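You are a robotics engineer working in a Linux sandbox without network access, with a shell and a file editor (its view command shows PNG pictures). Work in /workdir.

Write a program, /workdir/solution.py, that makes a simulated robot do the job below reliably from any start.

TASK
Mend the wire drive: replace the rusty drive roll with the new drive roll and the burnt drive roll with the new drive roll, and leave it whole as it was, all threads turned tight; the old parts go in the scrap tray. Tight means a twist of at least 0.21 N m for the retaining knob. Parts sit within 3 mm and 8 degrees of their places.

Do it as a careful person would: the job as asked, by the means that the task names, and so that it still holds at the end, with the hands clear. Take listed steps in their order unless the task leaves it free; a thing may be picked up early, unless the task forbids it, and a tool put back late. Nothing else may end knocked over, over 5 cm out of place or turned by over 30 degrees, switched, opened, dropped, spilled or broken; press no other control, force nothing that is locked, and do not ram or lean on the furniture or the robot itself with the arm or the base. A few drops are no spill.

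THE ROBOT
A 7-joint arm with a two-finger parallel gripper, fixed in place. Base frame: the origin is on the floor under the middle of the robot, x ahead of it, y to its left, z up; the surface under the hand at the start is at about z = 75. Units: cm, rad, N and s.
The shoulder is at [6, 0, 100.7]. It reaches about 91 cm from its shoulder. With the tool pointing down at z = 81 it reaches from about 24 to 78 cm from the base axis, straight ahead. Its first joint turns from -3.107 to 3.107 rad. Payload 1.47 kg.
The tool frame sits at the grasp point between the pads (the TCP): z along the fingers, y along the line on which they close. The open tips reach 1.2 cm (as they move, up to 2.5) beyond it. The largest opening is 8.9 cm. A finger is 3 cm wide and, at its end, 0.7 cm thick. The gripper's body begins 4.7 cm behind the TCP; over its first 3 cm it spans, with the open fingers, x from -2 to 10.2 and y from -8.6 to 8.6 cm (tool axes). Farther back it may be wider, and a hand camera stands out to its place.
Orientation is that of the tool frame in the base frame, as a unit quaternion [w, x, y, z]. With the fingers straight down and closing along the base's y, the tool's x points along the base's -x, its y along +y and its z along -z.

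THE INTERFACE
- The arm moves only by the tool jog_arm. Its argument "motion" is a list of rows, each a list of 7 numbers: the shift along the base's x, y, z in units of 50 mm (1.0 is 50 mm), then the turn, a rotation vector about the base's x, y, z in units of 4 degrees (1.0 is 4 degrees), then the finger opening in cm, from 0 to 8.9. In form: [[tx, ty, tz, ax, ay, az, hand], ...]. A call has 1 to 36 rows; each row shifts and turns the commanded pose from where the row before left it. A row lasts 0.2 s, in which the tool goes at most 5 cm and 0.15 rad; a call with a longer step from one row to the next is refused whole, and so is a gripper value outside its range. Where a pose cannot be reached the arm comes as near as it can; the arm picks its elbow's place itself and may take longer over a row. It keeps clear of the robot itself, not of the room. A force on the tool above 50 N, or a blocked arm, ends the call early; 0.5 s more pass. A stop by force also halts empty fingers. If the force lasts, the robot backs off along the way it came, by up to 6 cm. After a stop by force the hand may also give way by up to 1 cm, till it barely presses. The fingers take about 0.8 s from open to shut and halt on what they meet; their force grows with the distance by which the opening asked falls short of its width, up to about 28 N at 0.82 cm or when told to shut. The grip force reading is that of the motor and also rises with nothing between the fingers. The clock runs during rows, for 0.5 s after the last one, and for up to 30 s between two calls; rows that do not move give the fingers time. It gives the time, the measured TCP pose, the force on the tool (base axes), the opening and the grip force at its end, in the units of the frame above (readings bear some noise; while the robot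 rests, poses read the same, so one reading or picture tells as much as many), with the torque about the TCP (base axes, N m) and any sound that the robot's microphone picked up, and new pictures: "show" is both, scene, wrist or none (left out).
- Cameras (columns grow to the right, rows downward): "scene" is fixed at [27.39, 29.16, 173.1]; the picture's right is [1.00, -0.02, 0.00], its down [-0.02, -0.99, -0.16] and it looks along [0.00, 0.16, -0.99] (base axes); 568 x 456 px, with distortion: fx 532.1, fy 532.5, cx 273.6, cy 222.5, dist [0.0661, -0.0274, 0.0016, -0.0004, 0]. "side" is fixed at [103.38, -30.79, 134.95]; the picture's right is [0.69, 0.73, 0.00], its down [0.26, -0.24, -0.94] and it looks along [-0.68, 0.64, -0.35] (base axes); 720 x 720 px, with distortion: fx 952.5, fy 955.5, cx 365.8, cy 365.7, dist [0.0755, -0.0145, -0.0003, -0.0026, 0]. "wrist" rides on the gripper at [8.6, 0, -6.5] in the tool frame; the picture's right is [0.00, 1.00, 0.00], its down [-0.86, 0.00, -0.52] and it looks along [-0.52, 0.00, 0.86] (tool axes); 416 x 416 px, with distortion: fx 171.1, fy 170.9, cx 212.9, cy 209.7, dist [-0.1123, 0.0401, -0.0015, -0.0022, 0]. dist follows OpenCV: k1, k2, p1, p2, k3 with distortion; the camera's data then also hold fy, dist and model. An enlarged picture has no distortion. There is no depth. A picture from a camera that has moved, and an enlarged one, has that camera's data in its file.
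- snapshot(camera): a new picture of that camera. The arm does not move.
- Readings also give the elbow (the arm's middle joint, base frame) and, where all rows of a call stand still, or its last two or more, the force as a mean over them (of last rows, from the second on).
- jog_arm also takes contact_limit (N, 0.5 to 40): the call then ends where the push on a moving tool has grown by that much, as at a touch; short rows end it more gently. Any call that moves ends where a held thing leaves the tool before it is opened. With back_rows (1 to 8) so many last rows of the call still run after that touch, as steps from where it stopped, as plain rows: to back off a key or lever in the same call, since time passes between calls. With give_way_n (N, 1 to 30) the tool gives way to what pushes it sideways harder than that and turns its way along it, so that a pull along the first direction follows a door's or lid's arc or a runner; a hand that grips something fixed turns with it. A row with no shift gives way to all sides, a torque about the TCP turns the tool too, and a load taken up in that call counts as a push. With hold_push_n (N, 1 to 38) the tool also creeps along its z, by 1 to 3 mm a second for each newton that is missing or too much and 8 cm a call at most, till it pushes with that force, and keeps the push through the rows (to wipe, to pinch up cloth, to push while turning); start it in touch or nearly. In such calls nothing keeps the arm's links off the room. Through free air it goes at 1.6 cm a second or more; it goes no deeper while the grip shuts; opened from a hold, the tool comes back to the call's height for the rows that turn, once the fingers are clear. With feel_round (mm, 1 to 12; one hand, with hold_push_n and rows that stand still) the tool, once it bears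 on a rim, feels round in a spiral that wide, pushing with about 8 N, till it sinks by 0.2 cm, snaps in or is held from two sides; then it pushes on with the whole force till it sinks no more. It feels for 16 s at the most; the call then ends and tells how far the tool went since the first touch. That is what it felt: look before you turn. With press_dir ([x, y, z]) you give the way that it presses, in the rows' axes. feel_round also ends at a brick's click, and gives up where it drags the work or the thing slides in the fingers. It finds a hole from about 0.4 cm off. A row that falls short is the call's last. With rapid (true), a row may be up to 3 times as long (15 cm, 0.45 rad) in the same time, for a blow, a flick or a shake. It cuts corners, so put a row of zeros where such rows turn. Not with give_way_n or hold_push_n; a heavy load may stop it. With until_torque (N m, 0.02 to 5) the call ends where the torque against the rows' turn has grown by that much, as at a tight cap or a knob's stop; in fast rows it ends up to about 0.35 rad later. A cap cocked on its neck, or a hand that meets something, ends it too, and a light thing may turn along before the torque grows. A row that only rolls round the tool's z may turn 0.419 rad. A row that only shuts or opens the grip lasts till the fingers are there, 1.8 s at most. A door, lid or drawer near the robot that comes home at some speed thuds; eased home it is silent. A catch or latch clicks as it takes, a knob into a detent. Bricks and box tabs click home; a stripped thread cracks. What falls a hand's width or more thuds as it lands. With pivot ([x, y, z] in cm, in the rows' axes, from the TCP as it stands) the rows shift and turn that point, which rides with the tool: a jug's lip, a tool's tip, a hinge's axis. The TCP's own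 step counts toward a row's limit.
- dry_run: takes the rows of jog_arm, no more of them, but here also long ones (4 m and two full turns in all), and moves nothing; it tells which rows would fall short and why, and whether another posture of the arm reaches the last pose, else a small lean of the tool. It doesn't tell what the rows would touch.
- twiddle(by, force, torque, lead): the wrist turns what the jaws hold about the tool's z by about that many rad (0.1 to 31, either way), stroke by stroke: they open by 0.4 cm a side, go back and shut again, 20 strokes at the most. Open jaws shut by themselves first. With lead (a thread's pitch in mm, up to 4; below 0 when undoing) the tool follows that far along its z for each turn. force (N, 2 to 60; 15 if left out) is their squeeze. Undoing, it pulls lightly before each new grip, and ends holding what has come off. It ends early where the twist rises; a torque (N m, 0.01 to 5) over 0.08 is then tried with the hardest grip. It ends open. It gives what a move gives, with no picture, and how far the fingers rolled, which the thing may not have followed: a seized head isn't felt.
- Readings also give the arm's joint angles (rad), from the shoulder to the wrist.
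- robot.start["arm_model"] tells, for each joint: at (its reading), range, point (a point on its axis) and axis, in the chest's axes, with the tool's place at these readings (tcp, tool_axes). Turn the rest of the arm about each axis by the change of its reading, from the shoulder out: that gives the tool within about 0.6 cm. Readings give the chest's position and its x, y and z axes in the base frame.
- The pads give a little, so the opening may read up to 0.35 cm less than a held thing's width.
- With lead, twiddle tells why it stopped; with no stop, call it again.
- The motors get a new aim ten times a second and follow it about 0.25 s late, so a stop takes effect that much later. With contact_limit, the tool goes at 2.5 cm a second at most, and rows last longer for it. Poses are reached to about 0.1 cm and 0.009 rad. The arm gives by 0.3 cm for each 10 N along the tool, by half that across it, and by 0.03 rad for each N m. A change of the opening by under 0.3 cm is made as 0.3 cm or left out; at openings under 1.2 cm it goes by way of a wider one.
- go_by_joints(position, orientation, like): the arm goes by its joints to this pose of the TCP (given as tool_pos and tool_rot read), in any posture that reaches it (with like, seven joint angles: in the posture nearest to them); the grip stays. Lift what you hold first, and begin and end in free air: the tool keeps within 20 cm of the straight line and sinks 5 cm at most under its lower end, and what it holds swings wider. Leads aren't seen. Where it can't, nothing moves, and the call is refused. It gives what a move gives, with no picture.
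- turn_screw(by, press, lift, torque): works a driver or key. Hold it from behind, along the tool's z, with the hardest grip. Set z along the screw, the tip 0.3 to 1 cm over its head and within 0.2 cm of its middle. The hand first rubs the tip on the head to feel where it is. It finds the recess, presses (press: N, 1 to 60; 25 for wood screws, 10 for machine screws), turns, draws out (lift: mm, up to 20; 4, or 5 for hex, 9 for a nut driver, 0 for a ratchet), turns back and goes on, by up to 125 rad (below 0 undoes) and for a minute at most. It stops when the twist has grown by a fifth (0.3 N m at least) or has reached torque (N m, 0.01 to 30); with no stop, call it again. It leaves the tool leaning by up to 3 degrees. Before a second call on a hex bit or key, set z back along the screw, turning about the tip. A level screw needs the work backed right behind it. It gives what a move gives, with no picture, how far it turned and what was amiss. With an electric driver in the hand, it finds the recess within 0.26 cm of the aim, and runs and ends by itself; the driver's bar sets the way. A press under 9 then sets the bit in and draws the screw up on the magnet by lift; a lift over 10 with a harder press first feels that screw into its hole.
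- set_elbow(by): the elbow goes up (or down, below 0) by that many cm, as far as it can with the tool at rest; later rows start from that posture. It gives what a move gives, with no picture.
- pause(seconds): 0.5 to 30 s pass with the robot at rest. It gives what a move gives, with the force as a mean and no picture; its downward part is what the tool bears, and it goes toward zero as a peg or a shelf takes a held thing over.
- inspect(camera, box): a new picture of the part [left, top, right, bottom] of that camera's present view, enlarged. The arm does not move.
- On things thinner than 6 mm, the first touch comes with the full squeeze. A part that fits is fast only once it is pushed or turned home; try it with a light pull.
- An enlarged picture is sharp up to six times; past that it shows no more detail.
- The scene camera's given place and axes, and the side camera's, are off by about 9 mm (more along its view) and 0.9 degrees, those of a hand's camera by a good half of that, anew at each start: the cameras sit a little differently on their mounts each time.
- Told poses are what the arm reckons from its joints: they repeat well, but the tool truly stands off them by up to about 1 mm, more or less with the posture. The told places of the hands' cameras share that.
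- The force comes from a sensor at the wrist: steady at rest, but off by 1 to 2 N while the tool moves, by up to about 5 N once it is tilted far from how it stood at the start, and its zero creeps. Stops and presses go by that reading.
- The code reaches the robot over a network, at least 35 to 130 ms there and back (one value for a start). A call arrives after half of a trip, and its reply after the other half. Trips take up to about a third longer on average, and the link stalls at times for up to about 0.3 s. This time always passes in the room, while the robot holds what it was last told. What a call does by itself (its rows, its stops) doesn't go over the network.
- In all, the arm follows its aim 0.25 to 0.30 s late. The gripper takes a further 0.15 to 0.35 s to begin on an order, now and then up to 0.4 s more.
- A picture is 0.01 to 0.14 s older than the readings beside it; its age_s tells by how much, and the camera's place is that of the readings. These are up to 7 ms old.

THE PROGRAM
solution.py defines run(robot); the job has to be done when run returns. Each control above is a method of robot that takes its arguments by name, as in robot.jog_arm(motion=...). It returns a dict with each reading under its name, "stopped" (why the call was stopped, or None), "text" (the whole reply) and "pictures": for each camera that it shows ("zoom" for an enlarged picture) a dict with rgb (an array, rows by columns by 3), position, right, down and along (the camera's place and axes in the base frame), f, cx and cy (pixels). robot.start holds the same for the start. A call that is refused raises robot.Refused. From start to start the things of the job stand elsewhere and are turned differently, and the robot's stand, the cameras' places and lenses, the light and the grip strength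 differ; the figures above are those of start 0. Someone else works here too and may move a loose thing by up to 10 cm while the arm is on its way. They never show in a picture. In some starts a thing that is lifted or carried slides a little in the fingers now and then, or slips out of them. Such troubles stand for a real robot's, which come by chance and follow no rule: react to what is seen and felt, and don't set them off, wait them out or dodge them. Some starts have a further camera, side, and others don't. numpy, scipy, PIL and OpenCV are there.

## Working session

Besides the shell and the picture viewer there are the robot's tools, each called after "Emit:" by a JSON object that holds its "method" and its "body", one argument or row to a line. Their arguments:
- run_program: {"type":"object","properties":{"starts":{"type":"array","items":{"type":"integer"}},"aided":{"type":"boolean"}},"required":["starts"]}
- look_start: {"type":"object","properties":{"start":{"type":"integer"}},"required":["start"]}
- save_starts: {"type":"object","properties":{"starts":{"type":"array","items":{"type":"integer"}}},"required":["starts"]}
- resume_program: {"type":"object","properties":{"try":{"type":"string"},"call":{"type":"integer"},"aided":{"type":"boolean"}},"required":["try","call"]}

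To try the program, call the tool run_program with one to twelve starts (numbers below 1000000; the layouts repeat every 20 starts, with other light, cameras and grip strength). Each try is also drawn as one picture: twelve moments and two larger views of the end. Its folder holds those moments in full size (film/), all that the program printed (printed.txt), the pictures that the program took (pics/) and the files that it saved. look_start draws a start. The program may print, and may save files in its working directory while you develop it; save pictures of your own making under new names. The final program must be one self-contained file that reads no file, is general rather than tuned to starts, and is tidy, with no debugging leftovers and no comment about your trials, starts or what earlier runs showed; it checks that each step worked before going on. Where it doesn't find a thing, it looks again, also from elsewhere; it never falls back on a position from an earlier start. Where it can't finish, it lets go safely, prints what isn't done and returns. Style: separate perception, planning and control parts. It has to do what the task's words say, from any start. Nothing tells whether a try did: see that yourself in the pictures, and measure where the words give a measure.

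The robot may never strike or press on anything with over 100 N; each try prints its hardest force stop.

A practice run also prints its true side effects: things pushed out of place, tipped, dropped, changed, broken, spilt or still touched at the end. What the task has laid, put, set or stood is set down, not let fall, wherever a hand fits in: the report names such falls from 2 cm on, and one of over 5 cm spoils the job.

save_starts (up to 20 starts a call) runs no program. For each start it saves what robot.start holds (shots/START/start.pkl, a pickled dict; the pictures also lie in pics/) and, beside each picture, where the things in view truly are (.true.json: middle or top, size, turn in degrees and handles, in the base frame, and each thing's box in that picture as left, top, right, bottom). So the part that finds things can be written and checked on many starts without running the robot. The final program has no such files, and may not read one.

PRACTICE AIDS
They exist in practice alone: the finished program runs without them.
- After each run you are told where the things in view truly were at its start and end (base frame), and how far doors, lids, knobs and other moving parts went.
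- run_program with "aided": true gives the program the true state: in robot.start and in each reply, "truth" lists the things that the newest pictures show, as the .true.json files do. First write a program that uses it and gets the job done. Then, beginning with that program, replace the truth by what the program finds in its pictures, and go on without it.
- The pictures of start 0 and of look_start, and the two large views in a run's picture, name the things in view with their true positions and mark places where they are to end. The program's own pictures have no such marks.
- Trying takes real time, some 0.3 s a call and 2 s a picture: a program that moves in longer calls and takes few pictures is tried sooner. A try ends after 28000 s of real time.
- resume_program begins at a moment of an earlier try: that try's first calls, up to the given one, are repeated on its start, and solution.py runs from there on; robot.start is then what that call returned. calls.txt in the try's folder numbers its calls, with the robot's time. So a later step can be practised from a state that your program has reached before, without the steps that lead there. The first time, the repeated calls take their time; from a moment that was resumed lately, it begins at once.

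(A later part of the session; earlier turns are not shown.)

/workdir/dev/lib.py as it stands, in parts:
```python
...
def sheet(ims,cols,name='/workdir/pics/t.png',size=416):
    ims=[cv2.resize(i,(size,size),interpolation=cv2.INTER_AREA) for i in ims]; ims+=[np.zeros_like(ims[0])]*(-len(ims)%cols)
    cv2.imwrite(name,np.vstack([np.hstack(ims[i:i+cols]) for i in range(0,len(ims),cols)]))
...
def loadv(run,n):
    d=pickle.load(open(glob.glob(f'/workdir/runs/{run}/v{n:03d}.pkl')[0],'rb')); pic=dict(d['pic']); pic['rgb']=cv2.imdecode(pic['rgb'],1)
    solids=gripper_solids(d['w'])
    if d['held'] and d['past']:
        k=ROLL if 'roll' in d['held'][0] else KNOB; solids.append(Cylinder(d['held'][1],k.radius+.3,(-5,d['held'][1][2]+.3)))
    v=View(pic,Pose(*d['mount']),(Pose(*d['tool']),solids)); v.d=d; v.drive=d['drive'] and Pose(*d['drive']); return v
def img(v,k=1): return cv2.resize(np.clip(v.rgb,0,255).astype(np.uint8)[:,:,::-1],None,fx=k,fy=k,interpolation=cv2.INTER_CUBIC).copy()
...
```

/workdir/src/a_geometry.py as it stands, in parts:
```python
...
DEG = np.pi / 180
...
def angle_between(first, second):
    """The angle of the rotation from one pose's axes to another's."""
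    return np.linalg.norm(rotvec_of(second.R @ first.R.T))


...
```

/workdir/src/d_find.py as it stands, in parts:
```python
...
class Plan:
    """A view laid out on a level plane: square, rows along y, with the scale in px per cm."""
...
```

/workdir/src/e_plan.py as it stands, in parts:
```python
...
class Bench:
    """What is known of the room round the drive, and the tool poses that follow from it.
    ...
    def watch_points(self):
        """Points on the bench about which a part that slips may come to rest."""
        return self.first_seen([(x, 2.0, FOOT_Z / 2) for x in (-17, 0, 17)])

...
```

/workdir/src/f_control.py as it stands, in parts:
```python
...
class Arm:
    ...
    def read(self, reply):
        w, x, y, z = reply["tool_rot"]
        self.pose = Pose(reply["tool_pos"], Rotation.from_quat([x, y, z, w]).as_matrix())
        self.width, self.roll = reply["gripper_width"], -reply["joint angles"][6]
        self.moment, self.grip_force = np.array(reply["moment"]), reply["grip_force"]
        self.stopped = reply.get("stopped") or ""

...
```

```bash
cd /workdir && cat src/g_job.py
```

```text
# ----------------------------------------------------------------------------------------------
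# The job
# ----------------------------------------------------------------------------------------------

class Station:
    """The robot at the bench: it finds the things, and picks parts up and sets them down."""

    def __init__(self, robot):
        self.arm = Arm(robot)
        self.eyes = Eyes(robot, self.arm)
        self.bench = self.tray = None
        self.scene_error = np.zeros(3)
        self.white = np.ones(3)
        self.loose, self.first_views = [], []

    def travel(self, goal):
        """Go to a tool pose; under the travelling height the hand goes only along its fingers."""
        tool = self.arm.pose
        if np.linalg.norm((goal.p - tool.p)[:2]) > 1 or angle_between(tool, goal) > 10 * DEG:
            self.back_off()
            self.arm.move(*self.bench.route(self.arm.pose, self.bench.drawn_back(goal)))
        if goal.p[2] < self.bench.travel_z - 0.1:
            self.arm.approach(goal)
        else:
            self.arm.move(goal)

    def back_off(self):
        tool = self.arm.pose
        if tool.p[2] < self.bench.travel_z - 0.3:
            near = leaned_into_reach(tool.shifted(-2.5 * tool.axis))
            self.arm.move(near, self.bench.drawn_back(near), shift_step=1.0)

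    def lookouts(self):
        """Move the arm to one place after another, so that the cameras see past it."""
        yield
        tool = self.arm.pose
        self.arm.move(leaned_into_reach(Pose([*tool.p[:2], max(tool.p[2], 97.0)], tool.R)))
        for swing_by in (0, -30, 30, -60, 60):
            yaw = bearing(tool.p) + swing_by * DEG
            self.arm.move(Pose.hanging(SHOULDER + 34 * heading(yaw) + 6 * UP, yaw))
            yield

    def watch(self, point):
        self.travel(self.bench.looking_at(point, height=15.0))
        return self.eyes.wide()

    def views_round(self, point, height, half):
        """Enlarged views of a point: one from above it, then two pairs from opposite sides."""
        centre, views = self.bench.looking_at(point, height, ahead=6.0), []
        for shift in [(0, 0, 0), (0, 4, 0), (0, -4, 0), (-3.5, 0, 0), (3.5, 0, 0)]:
            self.travel(leaned_into_reach(centre @ Pose(shift)))
            views.append(self.eyes.close_up(point, half))
        return views

    # Finding the drive and the tray

    def find_drive(self):
        for _ in self.lookouts():
            for camera, least in ((self.eyes.overview, 0.5), (self.eyes.wide, 0.55)):
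                score, guess = spot_drive(camera())
                if score < least:
                    continue
                self.arm.move(Bench(guess).looking_at(guess.p, height=15.0))
                view = self.eyes.close_up(guess([0, 1, 0]), 14)
                drive, share = fit_drive(view, guess, UNKNOWN, reach=4.5)
                if share > 0.5:
                    return drive, guess
        raise Trouble("the wire drive was not found")

    def survey(self):
        """Find the drive, and use it to learn where the hand's camera sits."""
        drive, guess = self.find_drive()
        self.bench, sightings = Bench(drive), []
        for tool in list(self.bench.calibration_poses()):
            self.arm.move(tool)
            view = self.eyes.close_up(drive([0, 1, 0]), 10.5)
            seen, share = fit_drive(view, drive, UNKNOWN, reach=3.0)
            if share > 0.6:
                sightings.append((view, view.camera.inverse() @ seen))
        if len(sightings) < 4:
            raise Trouble("the wire drive could not be measured")
        mount, drive = calibrate(sightings, self.eyes.mount, drive)
        views = [view for view, _ in sightings if support([view], DRIVE.gears, drive, 0.06) > 0.7]
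        if len(views) < max(4, len(sightings) - 1):
            raise Trouble("the views of the wire drive do not agree")
        self.eyes.mount, self.bench = mount, Bench(drive)
        self.scene_error = (drive.p - guess.p) * [1, 1, 0]
        self.white = colour_on(views, drive @ Pose([0, -1.2, 0]), 0.9, 0.0)
        self.first_views = [self.watch(point) for point in self.bench.watch_points()]
        return views

    def sees_drive(self):
        """Bring the drive's pose up to date from where the hand is."""
        drive = self.bench.drive
        view = self.eyes.close_up(drive([0, 1, 0]), 8.5)
        for reach in (0.0, 2.5):
            seen, share = fit_drive(view, drive, reach=reach)
            if share > 0.6:
                self.bench.drive = seen
                return True
        return False

    def look_at_drive(self):
        self.travel(self.bench.looking_at(self.bench.drive.p, height=10.0, ahead=2.0))
        if not self.sees_drive():
            drive, _ = self.find_drive()
            self.bench.drive = Pose([*drive.p[:2], self.bench.drive.p[2]],
                                    Pose.level(drive.p, drive.yaw).R)
            self.travel(self.bench.looking_at(drive.p, height=10.0, ahead=2.0))
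            if not self.sees_drive():
                raise Trouble("the wire drive was lost from sight")

    def sees_tray(self):
        """Bring the tray's pose, and that of what is in it, up to date from where the hand is."""
        score, tray = spot_tray(self.eyes.wide(), self.bench.floor_z)
        if score < 0.7:
            return False
        if self.tray:
            tray = Pose.level(tray.p, self.tray.yaw + wrap(tray.yaw - self.tray.yaw, np.pi))
            for part in filter(self.in_tray, self.loose):
                part.pose = tray @ self.tray.inverse() @ part.pose
        self.tray = tray
        return True

    def look_at_tray(self):
        if self.tray:
            self.travel(self.bench.looking_at(self.tray.p, height=14.0))
            if self.sees_tray():
                return
        for _ in self.lookouts():
            score, guess = spot_tray(self.eyes.overview(), self.bench.floor_z)
            if score > 0.4 and self.bench.allows(guess.p):
                self.travel(self.bench.looking_at(guess.p + self.scene_error, height=17.0))
            if self.sees_tray():
                return
        raise Trouble("the scrap tray was not found")

    def in_tray(self, part):
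        if part.pose is None:
            return False
        x, y, z = self.tray.inverse()(part.kind.middle(part.pose))
        return (np.abs([x, y]) < TRAY_SIZE / 2 - 1.2).all() and z < TRAY_RIM

    # Finding loose parts

    def likely_places(self, kind):
        """Points on the bench near which such a part seems to stand, the likeliest first."""
        bench = self.bench
        level = bench.floor_z + kind.height
        for view_from in [None] + [(x, y) for y in (-6, 6) for x in (-18, 0, 18)] + [None]:
            if view_from:
                centre = np.r_[bench.first_seen([*view_from, 0])[:2], level]
                self.travel(bench.looking_at(centre, height=17.0))
                spots = spot_rounds(self.eyes.close_up(centre, 14), kind, centre, 14)
            else:
                centre = np.r_[bench.drive.p[:2], level]
                spots = [(score, point + self.scene_error)
                         for score, point in spot_rounds(self.eyes.overview(), kind, centre, 38, 9)]
            for score, point in spots:
                if score > 0.5 and bench.allows(point) and not bench.over_drive(point):
                    yield point

    def standing_near(self, kind, point):
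        """The poses and views of parts that stand on the bench or on the deck near a point."""
        levels = np.array([self.bench.floor_z, self.bench.drive.p[2] + DECK_Z]) + kind.height
        place = np.r_[point[:2], levels[0]]
        self.travel(self.bench.looking_at(place))
        view = self.eyes.close_up(place, 9)
        spots = [spot for z in levels for spot in spot_rounds(view, kind, np.r_[place[:2], z], 8, 2)]
        for score, top in sorted(spots, key=lambda spot: -spot[0]):
            if score > 0.4:
                view = self.eyes.close_up(top, 3.5)
                pose, share = fit_standing(view, kind, top)
                if share > kind.sure:
                    yield pose, [view]

    def fallen_near(self, kind, point):
        """The poses and views of parts, however they lie, where the bench no longer looks as it did."""
        def distance(place):
            return np.linalg.norm((place - point)[:2])

        watched = zip(self.bench.watch_points(), self.first_views)
        for centre, before in sorted(watched, key=lambda pair: distance(pair[0])):
            now = self.watch(centre)
            places = [self.bench.landing(now.camera.p, spot)
                      for spot in spot_changes(before, now, centre, 14)]
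            for place in sorted(filter(self.bench.allows, places), key=distance)[:5]:
                views = self.views_round(place, height=10.0, half=4.5)
                pose, share = fit_fallen(views, kind, place)
                if share > kind.sure:
                    yield pose, views

    def sightings(self, part):
        kind, last = part.kind, part.pose
        if part.fallen:
            yield from self.fallen_near(kind, last.p)
        if last:
            yield from self.standing_near(kind, last.p)
            yield from self.fallen_near(kind, last.p)
        for place in self.likely_places(kind):
            yield from self.standing_near(kind, place)
        if not last:
            yield from self.fallen_near(kind, self.bench.drive.p)

    def is_wanted(self, part, pose, views):
        """A roll's state is told by its face's colour; one on its edge is the one that is missing."""
        if self.bench.is_mounted(part.kind, pose.p):
            return False
        if part.kind is KNOB:
            return True
        if pose.tilt < 50 * DEG:
            return roll_state(colour_on(views, pose, 1.55, ROLL.height) / self.white) == part.state
        return all(np.linalg.norm(other.pose.p - pose.p) > 2 for other in self.others(part))

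    def others(self, part):
        return [other for other in self.loose if other is not part and other.pose]

    def find(self, part):
        for pose, views in self.sightings(part):
            if self.is_wanted(part, pose, views):
                part.pose = levelled(pose)
                return
        raise Trouble(f"the {part.name} was not found")

    # Picking up and setting down

    def surroundings(self, part):
        """Points on whatever stands round a part, other than the drive."""
        middle, floor_z = part.kind.middle(part.pose), self.bench.floor_z
        if self.bench.over_drive(middle):
            return np.empty((0, 3))
        views = self.views_round(middle + 5 * UP, height=13.0, half=14.0)
        points = raised_points(views, floor_z, self.bench.travel_z - 2)
        own = distance_to(part.kind.solids, part.pose.inverse()(points)) < 0.5
        return filled_out(points[~own & ~self.bench.over_drive(points, 0.6)], floor_z)

    def known_obstacles(self, part):
        points = [other.kind.cover(other.pose) for other in self.others(part)]
        return np.vstack([self.bench.obstacles(), tray_rim(self.tray), *points])

    def pick(self, part):
        """Take a part that lies loose, and lift it."""
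        kind = part.kind
        tool = plan_grasp(kind, part.pose, self.bench.floor_z, self.known_obstacles(part),
                          self.surroundings(part), part.failed_grasps)
        if not tool:
            part.failed_grasps = []
            raise Trouble(f"the hand has no room at the {part.name}")
        part.failed_grasps.append(tool)
        self.arm.set_opening(kind.width + 1.0)
        self.travel(tool.shifted(-4 * tool.axis))
        view = self.eyes.close_up(kind.middle(part.pose), 3.4)
        seen, share = fit_part([view], kind, part.pose, RESTING * [0.4, 0.4, 0.1, 1, 1, 1])
        moved = kind.grip_point(seen) - kind.grip_point(part.pose)
        if share < 0.8 * kind.sure or np.linalg.norm(moved) > 0.8:
            raise Trouble(f"the {part.name} is no longer where it was")
        self.close_in(tool.shifted(moved), kind)
        self.arm.take(part, levelled(seen))
        self.back_off()

    def fetch(self, part):
        self.find(part)
        self.pick(part)

    def close_in(self, tool, kind):
        """Bring the open fingers down beside a part."""
        self.arm.approach(tool.shifted(-(kind.height - kind.tip_height + 0.6) * tool.axis))
        self.arm.probe(tool.p - self.arm.aim.p, shift_step=0.15)
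        if not self.arm.is_at(tool, 0.35):
            raise Trouble(f"the fingers met something beside the {kind.name}")

    def measure_grip(self, part):
        kind = part.kind
        view = self.eyes.close_up(self.arm.pose(kind.middle(part.held)), 3.0, past_load=False)
        held, share = fit_held(view, kind, part.held)
        if share > 0.35:
            part.held = held
        return share > 0.35

    def lower(self, part, tool):
        """Set the held part down at a tool pose; tells whether it came to stand that low."""
        self.travel(leaned_into_reach(tool.shifted(3.0 * UP)))
        self.arm.approach(tool.shifted(2.0 * UP))
        self.arm.probe(-3.3 * UP)
        if self.arm.pose.p[2] > tool.p[2] + 0.6:
            return False
        self.arm.set_opening(part.kind.width + 0.7)
        part.pose = Pose.level([*part.pose.p[:2], part.kind.bottom(tool @ part.held)], part.pose.yaw)
        return True

    def park(self, part, side):
        """Stand the held part on a front corner of the deck."""
        def plan():
            return plan_setting_down(part.kind, part.held, self.bench.on_deck(side).p,
                                     self.known_obstacles(part), self.bench.facing)

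        self.travel(plan().shifted(5.5 * UP))
        if not self.sees_drive():
            self.look_at_drive()
        self.measure_grip(part)
        if not self.lower(part, plan()):
            raise Trouble(f"the {part.name} could not be set down on the deck")
        self.back_off()


class Job(Station):
    """The steps of the repair, each tried until it has been seen to work."""

    TRIES = 8

    def __init__(self, robot):
        super().__init__(robot)
        self.left = ["replacing the rusty drive roll", "replacing the burnt drive roll",
                     "the last look at the scrap tray"]

    def persist(self, step, *arguments):
        for _ in range(self.TRIES - 1):
            try:
                return step(*arguments)
            except Trouble as trouble:
                print(f"{trouble}; trying again")
                self.recover()
        return step(*arguments)

    def recover(self):
        if not self.arm.load and self.arm.grip_force > 3:
            self.arm.set_opening(self.arm.width + 0.8)
        if self.bench:
            self.back_off()

    def run(self):
        views = self.persist(self.survey)

        def rustiness(x):
            knob = [Cylinder((0, 0), KNOB.radius, (ROLL.height + 1.4, ROLL.height + KNOB.height))]
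            red, _, blue = colour_on(views, self.bench.on_shaft(x), 1.7, ROLL.height, knob)
            return red / blue

        shafts = sorted(self.bench.mounted, key=rustiness, reverse=True)
        old_rolls = Part(ROLL, "rusty"), Part(ROLL, "burnt")
        self.persist(self.look_at_tray)
        for old, x in zip(old_rolls, shafts):
            self.replace_roll(old, x)
            self.left.pop(0)
        for old, x in zip(old_rolls, shafts):
            self.persist(self.scrap_roll, old, x)
        self.left.pop(0)
        self.clear_hand()

    def replace_roll(self, old, x):
        knob = Part(KNOB)
        self.loose += [knob, old]
        self.persist(self.take_off_knob, knob, x)
        self.persist(self.scrap_roll, old, x)
        self.persist(self.mount_roll, Part(ROLL, "new"), x)
        self.persist(self.mount_knob, knob, x)
        self.loose.remove(knob)

    # Work at a shaft

    def go_to_shaft(self, kind, x, z):
        """Bring the open fingers down beside a part that sits on a shaft."""
        def plan():
            return straight_grasp(kind, self.bench.on_shaft(x, z), self.bench.facing)

        self.look_at_drive()
        self.arm.set_opening(kind.width + 0.9)
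        self.travel(plan().shifted(3.5 * UP))
        if not self.sees_drive():
            raise Trouble("the wire drive was lost from sight")
        self.close_in(plan(), kind)

    def knob_height(self, x):
        """How high the knob stands on a shaft, or None if it is not there."""
        self.look_at_drive()
        view = self.eyes.close_up(self.bench.on_shaft(x, 3.2).p, 3.5)
        spread = np.r_[0.03, 0.03, 0.5, 1 * DEG, 1 * DEG, 1 * DEG]
        pose, share = max((fit_part([view], KNOB, self.bench.on_shaft(x, z), spread, (0.15, 0.1))
                           for z in np.arange(ROLL.height, STUD_TOP + 0.2, 0.3)),
                          key=lambda result: result[1])
        return pose.p[2] - self.bench.drive.p[2] if share > KNOB.sure else None

    def roll_is_seated(self, x):
        self.look_at_drive()
        shaft = self.bench.on_shaft(x)
        view = self.eyes.close_up(shaft(UP), 3.5)
        pose, share = max((fit_part([view], ROLL, shaft.shifted(z * UP), RESTING, (0.2, 0.1))
                           for z in (0.0, 0.6, 1.2)), key=lambda result: result[1])
        return (share > ROLL.sure and np.linalg.norm(pose.p - shaft.p) < 0.2
                and pose.tilt < 4 * DEG)

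    def line_up(self, part, x, z, gap):
        """Hold a part straight over its place on a shaft, with a gap under it."""
        def plan():
            return plan_mounting(part.kind, part.held, self.bench.on_shaft(x, z),
                                 self.known_obstacles(part))

        def demand(good_grip):
            if not good_grip:
                self.park(part, x if part.kind is ROLL else -x)
                raise Trouble(f"the {part.name} needs a new grip")

        demand(grip_is_fit(part.kind, part.held))
        self.travel(plan().shifted((gap + 1.5) * UP))
        if not self.sees_drive():
            self.look_at_drive()
        for step in (self.travel, self.arm.approach):
            demand(self.measure_grip(part) and grip_is_fit(part.kind, part.held))
            step(plan().shifted(gap * UP))
            self.sees_drive()

    def slide_down(self, part, z):
        """Lower a held part on its shaft, feeling for the way if it catches. Tells if it is down."""
        def gap():
            return part.pose.p[2] - self.bench.drive.p[2] - z

        for limit in (3.0, 5.0):
            if gap() > 0.25:
                self.arm.probe(-(gap() + 0.45) * UP, shift_step=0.08, limit=limit)
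        if gap() > 0.25:
            self.arm.feel_in()
        return -0.4 < gap() < 0.28

    def unscrew(self, knob, x, z):
        self.go_to_shaft(KNOB, x, z)
        held = self.arm.pose.inverse() @ self.bench.on_shaft(x, z)
        for _ in range(5):
            if self.arm.twiddle(by=-20, lead=-THREAD_PITCH_MM):
                break
        if "come off" not in self.arm.stopped:
            raise Trouble(f"the retaining knob did not come off ({self.arm.stopped})")
        self.arm.carry(knob, self.arm.pose @ held)
        self.bench.mounted[x] = 1
        if self.arm.probe(1.2 * UP, limit=4.0):
            self.arm.set_opening(KNOB.width + 0.9)
            raise Trouble("the retaining knob still hangs on its thread")

    def lift_off(self, old, x):
        self.go_to_shaft(ROLL, x, 0.0)
        self.arm.take(old, self.bench.on_shaft(x))
        self.bench.mounted[x] = 0
        if self.arm.probe((STUD_TOP + 0.5) * UP, shift_step=0.15, limit=12.0):
            self.arm.set_opening(ROLL.width + 0.7)
            raise Trouble(f"the {old.name} sticks on its shaft")

    # The four steps; each takes up from where its last try left off

    def take_off_knob(self, knob, x):
        if not self.arm.load:
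            z = self.knob_height(x)
            if z is not None or self.bench.mounted[x] == 2:
                self.unscrew(knob, x, z or ROLL.height)
            else:
                self.fetch(knob)
        self.back_off()
        self.park(knob, -x)

    def is_scrapped(self, old):
        self.look_at_tray()
        self.find(old)
        return self.in_tray(old)

    def scrap_roll(self, old, x):
        if old.pose is None:
            self.lift_off(old, x)
        elif not self.arm.load:
            if self.is_scrapped(old):
                return
            self.pick(old)
        self.look_at_tray()
        self.measure_grip(old)
        for spot in tray_spots(self.tray, [other.pose.p for other in self.others(old)]):
            if self.lower(old, plan_setting_down(ROLL, old.held, spot, self.known_obstacles(old),
                                                 self.bench.facing)):
                break
        if self.arm.load or not self.is_scrapped(old):
            raise Trouble(f"the {old.name} is not in the tray")

    def mount_roll(self, new, x):
        if self.arm.load or new.pose is None or not self.roll_is_seated(x):
            if not self.arm.load:
                self.fetch(new)
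            self.line_up(new, x, 0.0, STUD_TOP + 0.5)
            if not self.slide_down(new, 0.0):
                raise Trouble("the new drive roll did not go down on its shaft")
            self.arm.set_opening(ROLL.width + 0.5)
            if not self.roll_is_seated(x):
                raise Trouble("the new drive roll does not sit on its shaft")
        self.bench.mounted[x] = 1

    def mount_knob(self, knob, x):
        z = None if self.arm.load else self.knob_height(x)
        if z is not None:
            self.go_to_shaft(KNOB, x, z)
        else:
            if not self.arm.load:
                self.fetch(knob)
            self.line_up(knob, x, THREAD_START, STUD_TOP - THREAD_START + 0.5)
            if not self.slide_down(knob, THREAD_START):
                raise Trouble("the retaining knob did not find its stud")
        for _ in range(5):
            if self.arm.twiddle(by=20, lead=THREAD_PITCH_MM, torque=1.4 * TIGHT_TWIST):
                break
        if "torque" not in self.arm.stopped or not self.arm.bears_twist(1.15 * TIGHT_TWIST):
            raise Trouble(f"the retaining knob did not come tight ({self.arm.stopped})")
        z = self.knob_height(x)
        if z is None or abs(z - ROLL.height) > 0.2:
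            raise Trouble("the retaining knob does not sit on its roll")
        self.bench.mounted[x] = 2

    # Leaving the bench

    def clear_hand(self):
        self.travel(self.bench.looking_at(self.bench.drive.p, height=17.0, ahead=8.0))

    def let_go(self):
        """Put down whatever is in the hand, and draw the hand away."""
        self.recover()
        part = self.arm.load
        if part:
            taken = [self.bench.drive.inverse()(other.pose.p)[0] for other in self.others(part)
                     if self.bench.over_drive(other.pose.p)]
            self.park(part, -taken[0] if taken else SHAFT_X)
        if self.bench:
            self.clear_hand()


def run(robot):
    job = Job(robot)
    try:
        job.run()
    except (Trouble, robot.Refused) as trouble:
        print(f"Stopped: {trouble}. Not done: {', '.join(job.left) or 'drawing the hand away'}.")
        try:
            job.persist(job.let_go)
        except (Trouble, robot.Refused) as trouble:
            print(f"The hand could not be cleared: {trouble}.")
```

```bash
cd /workdir && cat dev/hook.py dev/x_drop.py dev/lib.py dev/ed.py dev/t_v.py && ls runs | tail -30 && nproc
```

```text
# ---- development hook (not part of the final program)
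import pickle as _pickle, time as _time, traceback as _tb
_state = {"n": 0, "job": None, "clock": 0}
def _P(p):
    if not p: return "None"
    return "[%.2f %.2f %.2f y%.1f t%.1f]" % (*p.p, p.yaw / DEG, p.tilt / DEG)
def _log(*a): print("%6.1f" % _state["clock"], *a)
_read = Arm.read
def _r(self, reply):
    _read(self, reply); _state["clock"] = reply["clock"]
    _log("   arm", _P(self.pose), "w", self.width, "g", self.grip_force, "F", reply["wrist_force"], "Mz", reply["moment"][2], "j7", reply["joint angles"][6], self.stopped[:110])
    extra = [l for l in reply["text"].split("\n") if l and not l.startswith(("clock", "tool_", "wrist_f", "moment", "gripper_w", "grip_f", "joint a", "elbow", "chest", "stopped"))]
    if extra: _log("      text", " | ".join(extra)[:300])
Arm.read = _r
_hv = Eyes.hand_view
def _h(self, picture, past_load=True):
    v = _hv(self, picture, past_load); _state["n"] += 1; v.n = _state["n"]
    pic = dict(picture); pic["rgb"] = cv2.imencode(".png", picture["rgb"])[1]
    ld = self.arm.load
    _pickle.dump({"pic": pic, "mount": (self.mount.p, self.mount.R), "tool": (self.arm.pose.p, self.arm.pose.R), "w": self.arm.width,
                  "held": ld and (ld.kind.name, ld.held.p, ld.held.R), "past": past_load,
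                  "drive": _state["job"].bench and (_state["job"].bench.drive.p, _state["job"].bench.drive.R)}, open("v%03d.pkl" % v.n, "wb"))
    return v
Eyes.hand_view = _h
def _wrapf(name, show):
    f = globals()[name]
    def g(*a, **k):
        _state["depth"] = _state.get("depth", 0) + 1; t = _time.process_time()
        try: r = f(*a, **k)
        finally: _state["depth"] -= 1
        if _state["depth"] == 0: _log("  ", name, "v%d" % _state["n"], show(r, a), "%.1fs" % (_time.process_time() - t))
        return r
    globals()[name] = g
for _n in ("fit_drive", "fit_part", "fit_standing", "fit_held", "fit_fallen"): _wrapf(_n, lambda r, a: _P(r[0]) + " %.2f" % r[1])
for _n in ("spot_drive", "spot_tray"): _wrapf(_n, lambda r, a: _P(r[1]) + " %.2f" % r[0])
_wrapf("spot_rounds", lambda r, a: " ".join("%.2f@(%.1f,%.1f,%.1f)" % (s, *p) for s, p in r))
_wrapf("calibrate", lambda r, a: str(r[0].p.round(2)) + _P(r[1]))
_wrapf("plan_grasp", lambda r, a: r and _P(r) + " held " + _P(r.inverse() @ a[1]) + " room %.2f" % clearance(r, a[0].width + 1, np.vstack([a[3], a[4]]), 3))
_wrapf("plan_setting_down", lambda r, a: _P(r) + " part " + _P(r @ a[1]) + " room %.2f" % clearance(r, a[0].width + 1, a[3], 3))
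_wrapf("spot_changes", lambda r, a: "(v%d) " % a[0].n + " ".join("(%.1f,%.1f)" % tuple(p[:2]) for p in r))
_ff = fit_fallen
def fit_fallen(views, kind, near):
    _log("   fallen?", kind.name, "v%d" % views[0].n, near.round(2).tolist()); return _ff(views, kind, near)
_wrapf("raised_points", lambda r, a: len(r))
_wrapf("roll_state", lambda r, a: r + str((a[0] / a[0].mean()).round(2)))
def _wrapm(cls, name):
    f = getattr(cls, name)
    def g(self, *a, **k):
        _log(">", name, *[getattr(x, "name", x if isinstance(x, (float, str)) else "") for x in a])
        return f(self, *a, **k)
    setattr(cls, name, g)
for _n in ("survey", "find", "pick", "park", "look_at_tray", "lower"): _wrapm(Station, _n)
for _n in ("take_off_knob", "scrap_roll", "mount_roll", "mount_knob", "line_up"): _wrapm(Job, _n)
_init = Job.__init__
def _i(self, robot): _state["job"] = self; _init(self, robot)
Job.__init__ = _i
_run = run
def run(robot):
    import io, contextlib
    buf = io.StringIO()
    try:
        with contextlib.redirect_stdout(buf): _run(robot)
    except Exception as e: buf.write("RECOVERED\n" if str(e) == "recovered" else _tb.format_exc())
    open("log.txt", "w").write(buf.getvalue())
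    print("\n".join(l for l in buf.getvalue().split("\n") if not l[:7].strip().replace(".", "").isdigit())[-1500:], "clock", _state["clock"])

# ---- practice only: let a carried part fall once, to exercise the recovery
_drop = {"done": False, "way": 0.0, "loads": 0}
_jog, _carry, _run2 = Arm.jog, Arm.carry, run
def _c(self, part, pose):
    _drop["loads"] += 1; _drop["way"] = 0.0; _carry(self, part, pose)
def _j(self, poses, **o):
    if self.load and not _drop["done"] and _drop["loads"] == _drop["which"]:
        last = self.aim
        for i, p in enumerate(poses):
            _drop["way"] += np.linalg.norm(p.p - last.p); last = p
            if _drop["way"] > _drop["after"]:
                _drop["done"] = True
                _jog(self, poses[:i + 1], **o)
                _log("DROP", self.load.name, _P(self.load.pose)); print("dropping", self.load.name, _P(_state["job"].bench.drive.inverse() @ self.load.pose))
                self.opening = self.load.kind.width + 0.6
                return _jog(self, poses[i:i + 2] + [poses[min(i + 1, len(poses) - 1)]] * 4)
    return _jog(self, poses, **o)
Arm.jog, Arm.carry = _j, _c
_rr = Job.replace_roll
def _once(self, old, x):
    _rr(self, old, x); self.clear_hand(); raise SystemExit
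def run(robot):
    rng = np.random.default_rng(int(abs(robot.start["pictures"]["scene"]["position"][0] * 1000)) + SEED)
    _drop["which"] = int(rng.choice(WHICH)); _drop["after"] = {1: rng.uniform(2, 17), 2: rng.uniform(4, 28), 3: rng.uniform(12, 32), 4: rng.uniform(5, 20)}[_drop["which"]]
    _run2(robot)
_persist = Job.persist
def _p(self, step, *a):
    r = _persist(self, step, *a)
    if _drop["done"] and step.__name__ in STOP_AFTER:
        self.clear_hand(); raise _Enough("recovered")
    return r
class _Enough(Exception): pass
Job.persist = _p
import sys,pickle,glob,json,time
for f in ['a_geometry','b_models','c_fit','d_find']: exec(compile(open(f'/workdir/src/{f}.py').read(),f'/workdir/src/{f}.py','exec'))
def truth(s):
    seen={}
    for f in sorted(glob.glob(f'/workdir/shots/{s}/pics/*.true.json')):
        for t in json.load(open(f))['things']: seen[(t['name'],tuple(t.get('centre',t.get('top'))))]=t
    return list(seen.values())
def draw(view,shape,pose,im=None,col=(0,255,0),k=1):
    if im is None: im=cv2.resize(np.clip(view.rgb,0,255).astype(np.uint8)[:,:,::-1],None,fx=k,fy=k,interpolation=cv2.INTER_CUBIC).copy()
    for u in Edges(view,shape,pose).pixels: cv2.circle(im,tuple(int(a) for a in np.round(((u+.5)*k-.5)*8)),6,col,-1,cv2.LINE_AA,3)
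    return im
def sheet(ims,cols,name='/workdir/pics/t.png',size=416):
    ims=[cv2.resize(i,(size,size),interpolation=cv2.INTER_AREA) for i in ims]; ims+=[np.zeros_like(ims[0])]*(-len(ims)%cols)
    cv2.imwrite(name,np.vstack([np.hstack(ims[i:i+cols]) for i in range(0,len(ims),cols)]))
for f in ['e_plan','f_control','g_job']: exec(compile(open(f'/workdir/src/{f}.py').read(),f'/workdir/src/{f}.py','exec'))
def loadv(run,n):
    d=pickle.load(open(glob.glob(f'/workdir/runs/{run}/v{n:03d}.pkl')[0],'rb')); pic=dict(d['pic']); pic['rgb']=cv2.imdecode(pic['rgb'],1)
    solids=gripper_solids(d['w'])
    if d['held'] and d['past']:
        k=ROLL if 'roll' in d['held'][0] else KNOB; solids.append(Cylinder(d['held'][1],k.radius+.3,(-5,d['held'][1][2]+.3)))
    v=View(pic,Pose(*d['mount']),(Pose(*d['tool']),solids)); v.d=d; v.drive=d['drive'] and Pose(*d['drive']); return v
def img(v,k=1): return cv2.resize(np.clip(v.rgb,0,255).astype(np.uint8)[:,:,::-1],None,fx=k,fy=k,interpolation=cv2.INTER_CUBIC).copy()
def dots(v,pts,im,k=1,lo=74,hi=87):
    for p,u in zip(pts,v.project(pts)):
        c=cv2.applyColorMap(np.uint8([[np.clip((p[2]-lo)/(hi-lo),0,1)*255]]),cv2.COLORMAP_JET)[0,0]
        cv2.circle(im,tuple(int(a) for a in (u+.5)*k),1,tuple(int(a) for a in c),-1)
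    return im
def topview(pts,c,half=14,px=30,lo=74,hi=87):
    im=np.zeros((2*half*px,2*half*px,3),np.uint8)+30
    for p in pts[np.argsort(pts[:,2])]:
        col=cv2.applyColorMap(np.uint8([[np.clip((p[2]-lo)/(hi-lo),0,1)*255]]),cv2.COLORMAP_JET)[0,0]
        cv2.circle(im,(int((p[0]-c[0]+half)*px),int((c[1]+half-p[1])*px)),3,tuple(int(a) for a in col),-1)
    cv2.circle(im,(half*px,half*px),2*px,(255,255,255),1)
    return im
def edit(p,*pairs):
    p='/workdir/'+(p if '/' in p else 'src/'+p); s=open(p).read()
    for a,b in pairs:
        assert s.count(a)==1,(p,s.count(a),a)
        s=s.replace(a,b)
    open(p,'w').write(s)
def between(p,a,b,new):
    p='/workdir/'+(p if '/' in p else 'src/'+p); s=open(p).read()
    i=s.index(a); j=s.index(b,i) if b else len(s)
    open(p,'w').write(s[:i]+new+s[j:])
exec(open('/workdir/dev/lib.py').read())
ims=[]
for a in sys.argv[1:]:
    r,n=a.split(':'); ims.append(img(loadv(r,int(n))))
sheet(ims,min(4,len(ims)))
014_start16
014_start6
015_start1
015_start11
015_start17
015_start26
015_start5
016_start1
016_start11
016_start17
016_start2
016_start3
016_start5
017_start10
017_start12
017_start13
017_start15
017_start17
017_start18
017_start19
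017_start21
017_start4
017_start7
017_start8
017_start9
018_start10
019_start0
019_start12
019_start4
019_start8
2
```

View /workdir/start0/pics/000_scene.png

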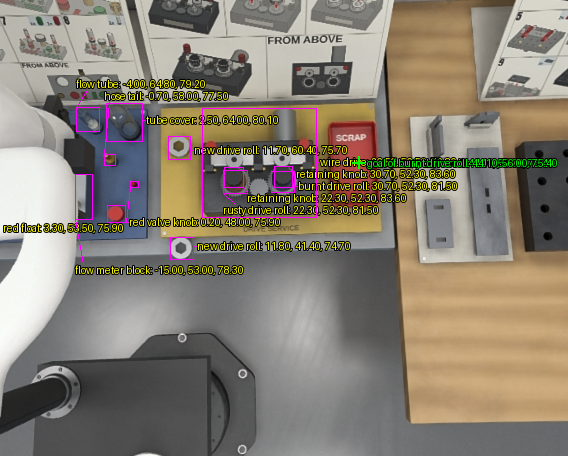

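```bash
cd /workdir && python3 dev/t_v.py 019_start12:46 019_start12:48 019_start8:39 019_start8:41 019_start4:71 019_start0:19 019_start0:21 019_start0:22; grep -v "   arm \|text" runs/019_start12/log.txt | cut -c1-200 | head -90
```

```text
   0.0 > survey
   0.0    spot_drive v0 [45.75 22.72 80.80 y-44.0 t0.0] 0.77 0.2s
   5.4    fit_drive v1 [45.03 21.97 81.51 y-45.2 t0.6] 0.99 0.8s
   8.2    fit_drive v2 [44.97 21.98 81.50 y-45.3 t0.5] 1.00 0.5s
  10.8    fit_drive v3 [44.73 21.77 81.44 y-45.4 t0.4] 1.00 0.6s
  15.7    fit_drive v4 [44.91 21.53 81.53 y-45.3 t0.1] 1.00 0.5s
  18.2    fit_drive v5 [44.76 21.76 81.51 y-45.2 t0.2] 1.00 0.6s
  24.4    fit_drive v6 [45.28 21.81 81.54 y-45.2 t0.8] 1.00 0.6s
  26.8    fit_drive v7 [45.06 21.94 81.54 y-45.5 t0.7] 1.00 0.5s
  26.8    calibrate v7 [ 0.31 -0.28  0.72][45.02 21.72 80.77 y-44.9 t0.3] 0.2s
  37.1 > look_at_tray
  37.1    spot_tray v10 [60.53 13.04 74.97 y136.0 t0.0] 0.69 0.4s
  39.1    spot_tray v11 [60.23 12.04 74.97 y134.0 t0.0] 0.95 0.2s
  39.1 > take_off_knob retaining knob -4.2
  42.0    fit_drive v12 [45.04 21.74 80.77 y-44.9 t0.3] 1.00 0.1s
  42.0    fit_part v13 [42.07 24.70 82.23 y-44.9 t0.4] 0.93 0.0s
  42.0    fit_part v13 [42.07 24.70 82.23 y-44.9 t0.5] 0.93 0.0s
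  42.0    fit_part v13 [42.06 24.69 82.58 y-44.9 t0.8] 0.13 0.0s
  42.0    fit_part v13 [42.06 24.71 83.18 y-44.9 t0.1] 0.05 0.0s
  42.0    fit_part v13 [42.06 24.72 83.32 y-44.9 t0.4] 0.05 0.0s
  42.0    fit_part v13 [42.07 24.71 83.65 y-44.9 t0.1] 0.05 0.0s
  42.0    fit_drive v14 [45.04 21.74 80.77 y-44.9 t0.2] 1.00 0.1s
  48.3    fit_drive v15 [45.04 21.75 80.78 y-44.9 t0.2] 1.00 0.1s
 244.9 > park retaining knob 4.2
 244.9    plan_setting_down v15 [48.32 13.71 83.22 y90.0 t0.3] part [48.31 13.69 80.00 y-0.1 t0.0] room 1.27 0.0s
 246.8 DROP retaining knob [43.35 22.40 87.14 y-169.5 t0.7]
dropping retaining knob [-1.66 -0.75 6.35 y-124.6 t0.6]
the retaining knob slipped out of the fingers; trying again
 249.0 > take_off_knob retaining knob -4.2
 253.4    fit_drive v16 [45.02 21.75 80.76 y-44.8 t0.2] 1.00 0.1s
 253.4    fit_part v17 [42.05 24.72 82.12 y-44.8 t0.3] 0.07 0.1s
 253.4    fit_part v17 [42.05 24.72 82.45 y-44.8 t0.2] 0.13 0.0s
 253.4    fit_part v17 [42.05 24.72 82.77 y-44.8 t0.6] 0.13 0.0s
 253.4    fit_part v17 [42.05 24.72 83.15 y-44.8 t0.3] 0.03 0.0s
 253.4    fit_part v17 [42.05 24.72 83.34 y-44.8 t0.3] 0.05 0.0s
 253.4    fit_part v17 [42.05 24.72 83.82 y-44.8 t0.3] 0.18 0.0s
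 253.4 > find retaining knob
 255.5    spot_changes v18 (v9) (36.8,19.6) (42.8,20.0) (40.1,24.5) 0.1s
 265.1    fallen? retaining knob v19 [43.92, 20.95, 81.66]
 265.1    fit_fallen v23 [44.28 20.29 78.63 y2.8 t16.2] 0.24 12.7s
 287.1    fallen? retaining knob v24 [41.75, 24.62, 81.66]
 287.1    fit_fallen v28 [42.10 25.25 79.56 y-0.3 t6.6] 0.31 13.0s
 309.9    fallen? retaining knob v29 [38.55, 20.46, 80.86]
 309.9    fit_fallen v33 [39.21 18.65 82.05 y43.3 t6.1] 0.24 13.0s
 325.4    spot_changes v34 (v8) (43.4,21.1) (27.5,30.0) 0.1s
 336.0    fallen? retaining knob v35 [42.2, 24.13, 81.66]
 336.0    fit_fallen v39 [42.05 26.07 79.68 y-2.3 t14.7] 0.30 12.8s
 359.4    fallen? retaining knob v40 [26.91, 29.45, 76.46]
 359.4    fit_fallen v44 [25.95 31.80 73.94 y-2.7 t21.8] 0.30 12.6s
 376.3    spot_changes v45 (v10) (61.5,10.8) (44.5,12.0) (48.1,25.1) 0.2s
 386.7    fallen? retaining knob v46 [51.41, 22.18, 83.06]
 386.7    fit_fallen v50 [50.38 21.16 79.41 y3.1 t6.0] 0.70 12.8s
 386.7 > pick retaining knob
Traceback (most recent call last):
  File "solution.py", line 1948, in run
  File "solution.py", line 1878, in run
    job.run()
    ~~~~~~~^^
  File "solution.py", line 1690, in run
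    self.replace_roll(old, x)
    ~~~~~~~~~~~~~~~~~^^^^^^^^
  File "solution.py", line 1700, in replace_roll
    self.persist(self.take_off_knob, knob, x)
    ~~~~~~~~~~~~^^^^^^^^^^^^^^^^^^^^^^^^^^^^^
  File "solution.py", line 1980, in _p
    r = _persist(self, step, *a)
  File "solution.py", line 1666, in persist
    return step(*arguments)
  File "solution.py", line 1936, in g
    return f(self, *a, **k)
  File "solution.py", line 1801, in take_off_knob
    self.fetch(knob)
    ~~~~~~~~~~^^^^^^
  File "solution.py", line 1610, in fetch
    self.pick(part)
    ~~~~~~~~~^^^^^^
  File "solution.py", line 1936, in g
    return f(self, *a, **k)
  File "solution.py", line 1591, in pick
    tool = plan_grasp(kind, part.pose, self.bench.floor_z, self.known_obstacles(part),
  File "solution.py", line 1915, in g
    try: r = f(*a, **k)
             ~^^^^^^^^^
  File "solution.py", line 1131, in plan_grasp
    for tool in grasps(kind, part, floor_z):
                ~~~~~~^^^^^^^^^^^^^^^^^^^^^
  File "solution.py", line 1110, in grasps
    for pitch in np.array([0, 12, -12, 24, -24] + [36, -36] * lying) * DEG:
```

View /workdir/pics/t.png

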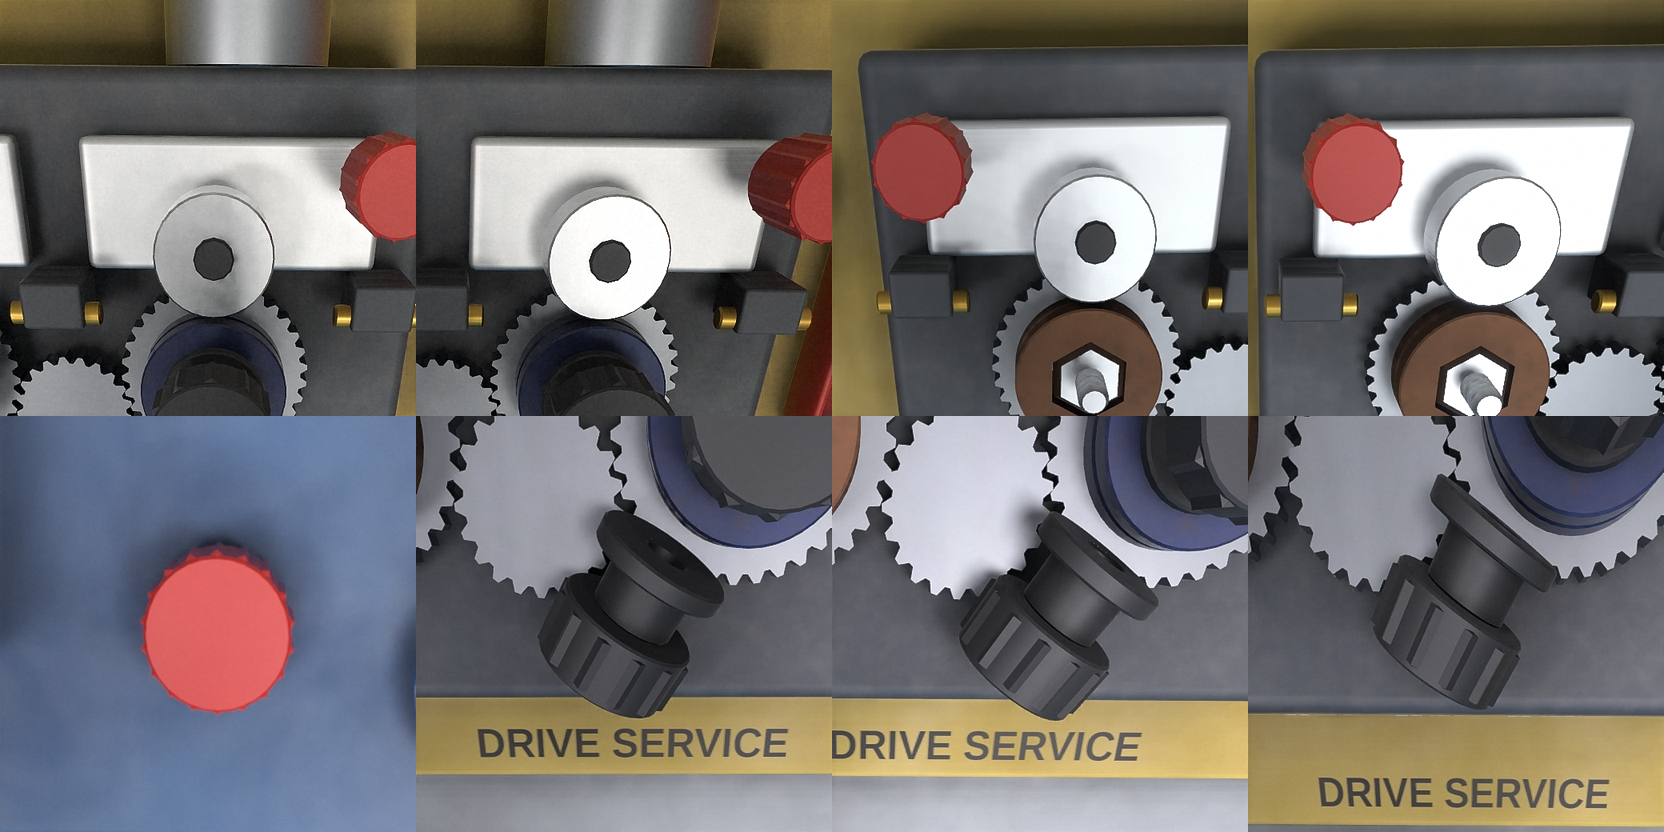

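```bash
cd /workdir && cat > dev/t_chg.py <<'E'
exec(open('/workdir/dev/lib.py').read())
ims=[]
for r,a,b,i in [('019_start12',9,18,1),('019_start12',8,34,0),('019_start12',10,45,2)]:
    A,B=loadv(r,a),loadv(r,b); bench=Bench(A.drive); c=bench.watch_points()[i]
    print(A.hand[0].p,B.hand[0].p,angle_between(A.hand[0],B.hand[0])/DEG,A.d['w'],B.d['w'])
    plans=[Plan(v,c,14,6) for v in (A,B)]
    old,new=(np.sqrt(p.rgb+20)*20 for p in plans)
    near=np.ones((3,3),np.uint8)
    ex=np.maximum(new-cv2.dilate(old,near),cv2.erode(old,near)-new).max(-1)
    ch=np.clip((ex-5)/15,0,1)*(plans[0].seen&plans[1].seen)
    ims+=[img(A),img(B),np.uint8(plans[1].rgb[::-1,:,::-1]),np.uint8(np.dstack([ch*255]*3))[::-1]]
sheet(ims,4)
E
python3 dev/t_chg.py
```

```text
[42.93 19.56 92.89] [42.89 19.5  92.77] 0.27723266318425005 8.88 3.56
[30.94 31.5  92.91] [30.76 31.62 92.85] 0.6762118660504896 8.88 3.56
[55.    7.57 92.91] [54.97  7.58 92.84] 0.19354719245684757 8.88 3.56
```

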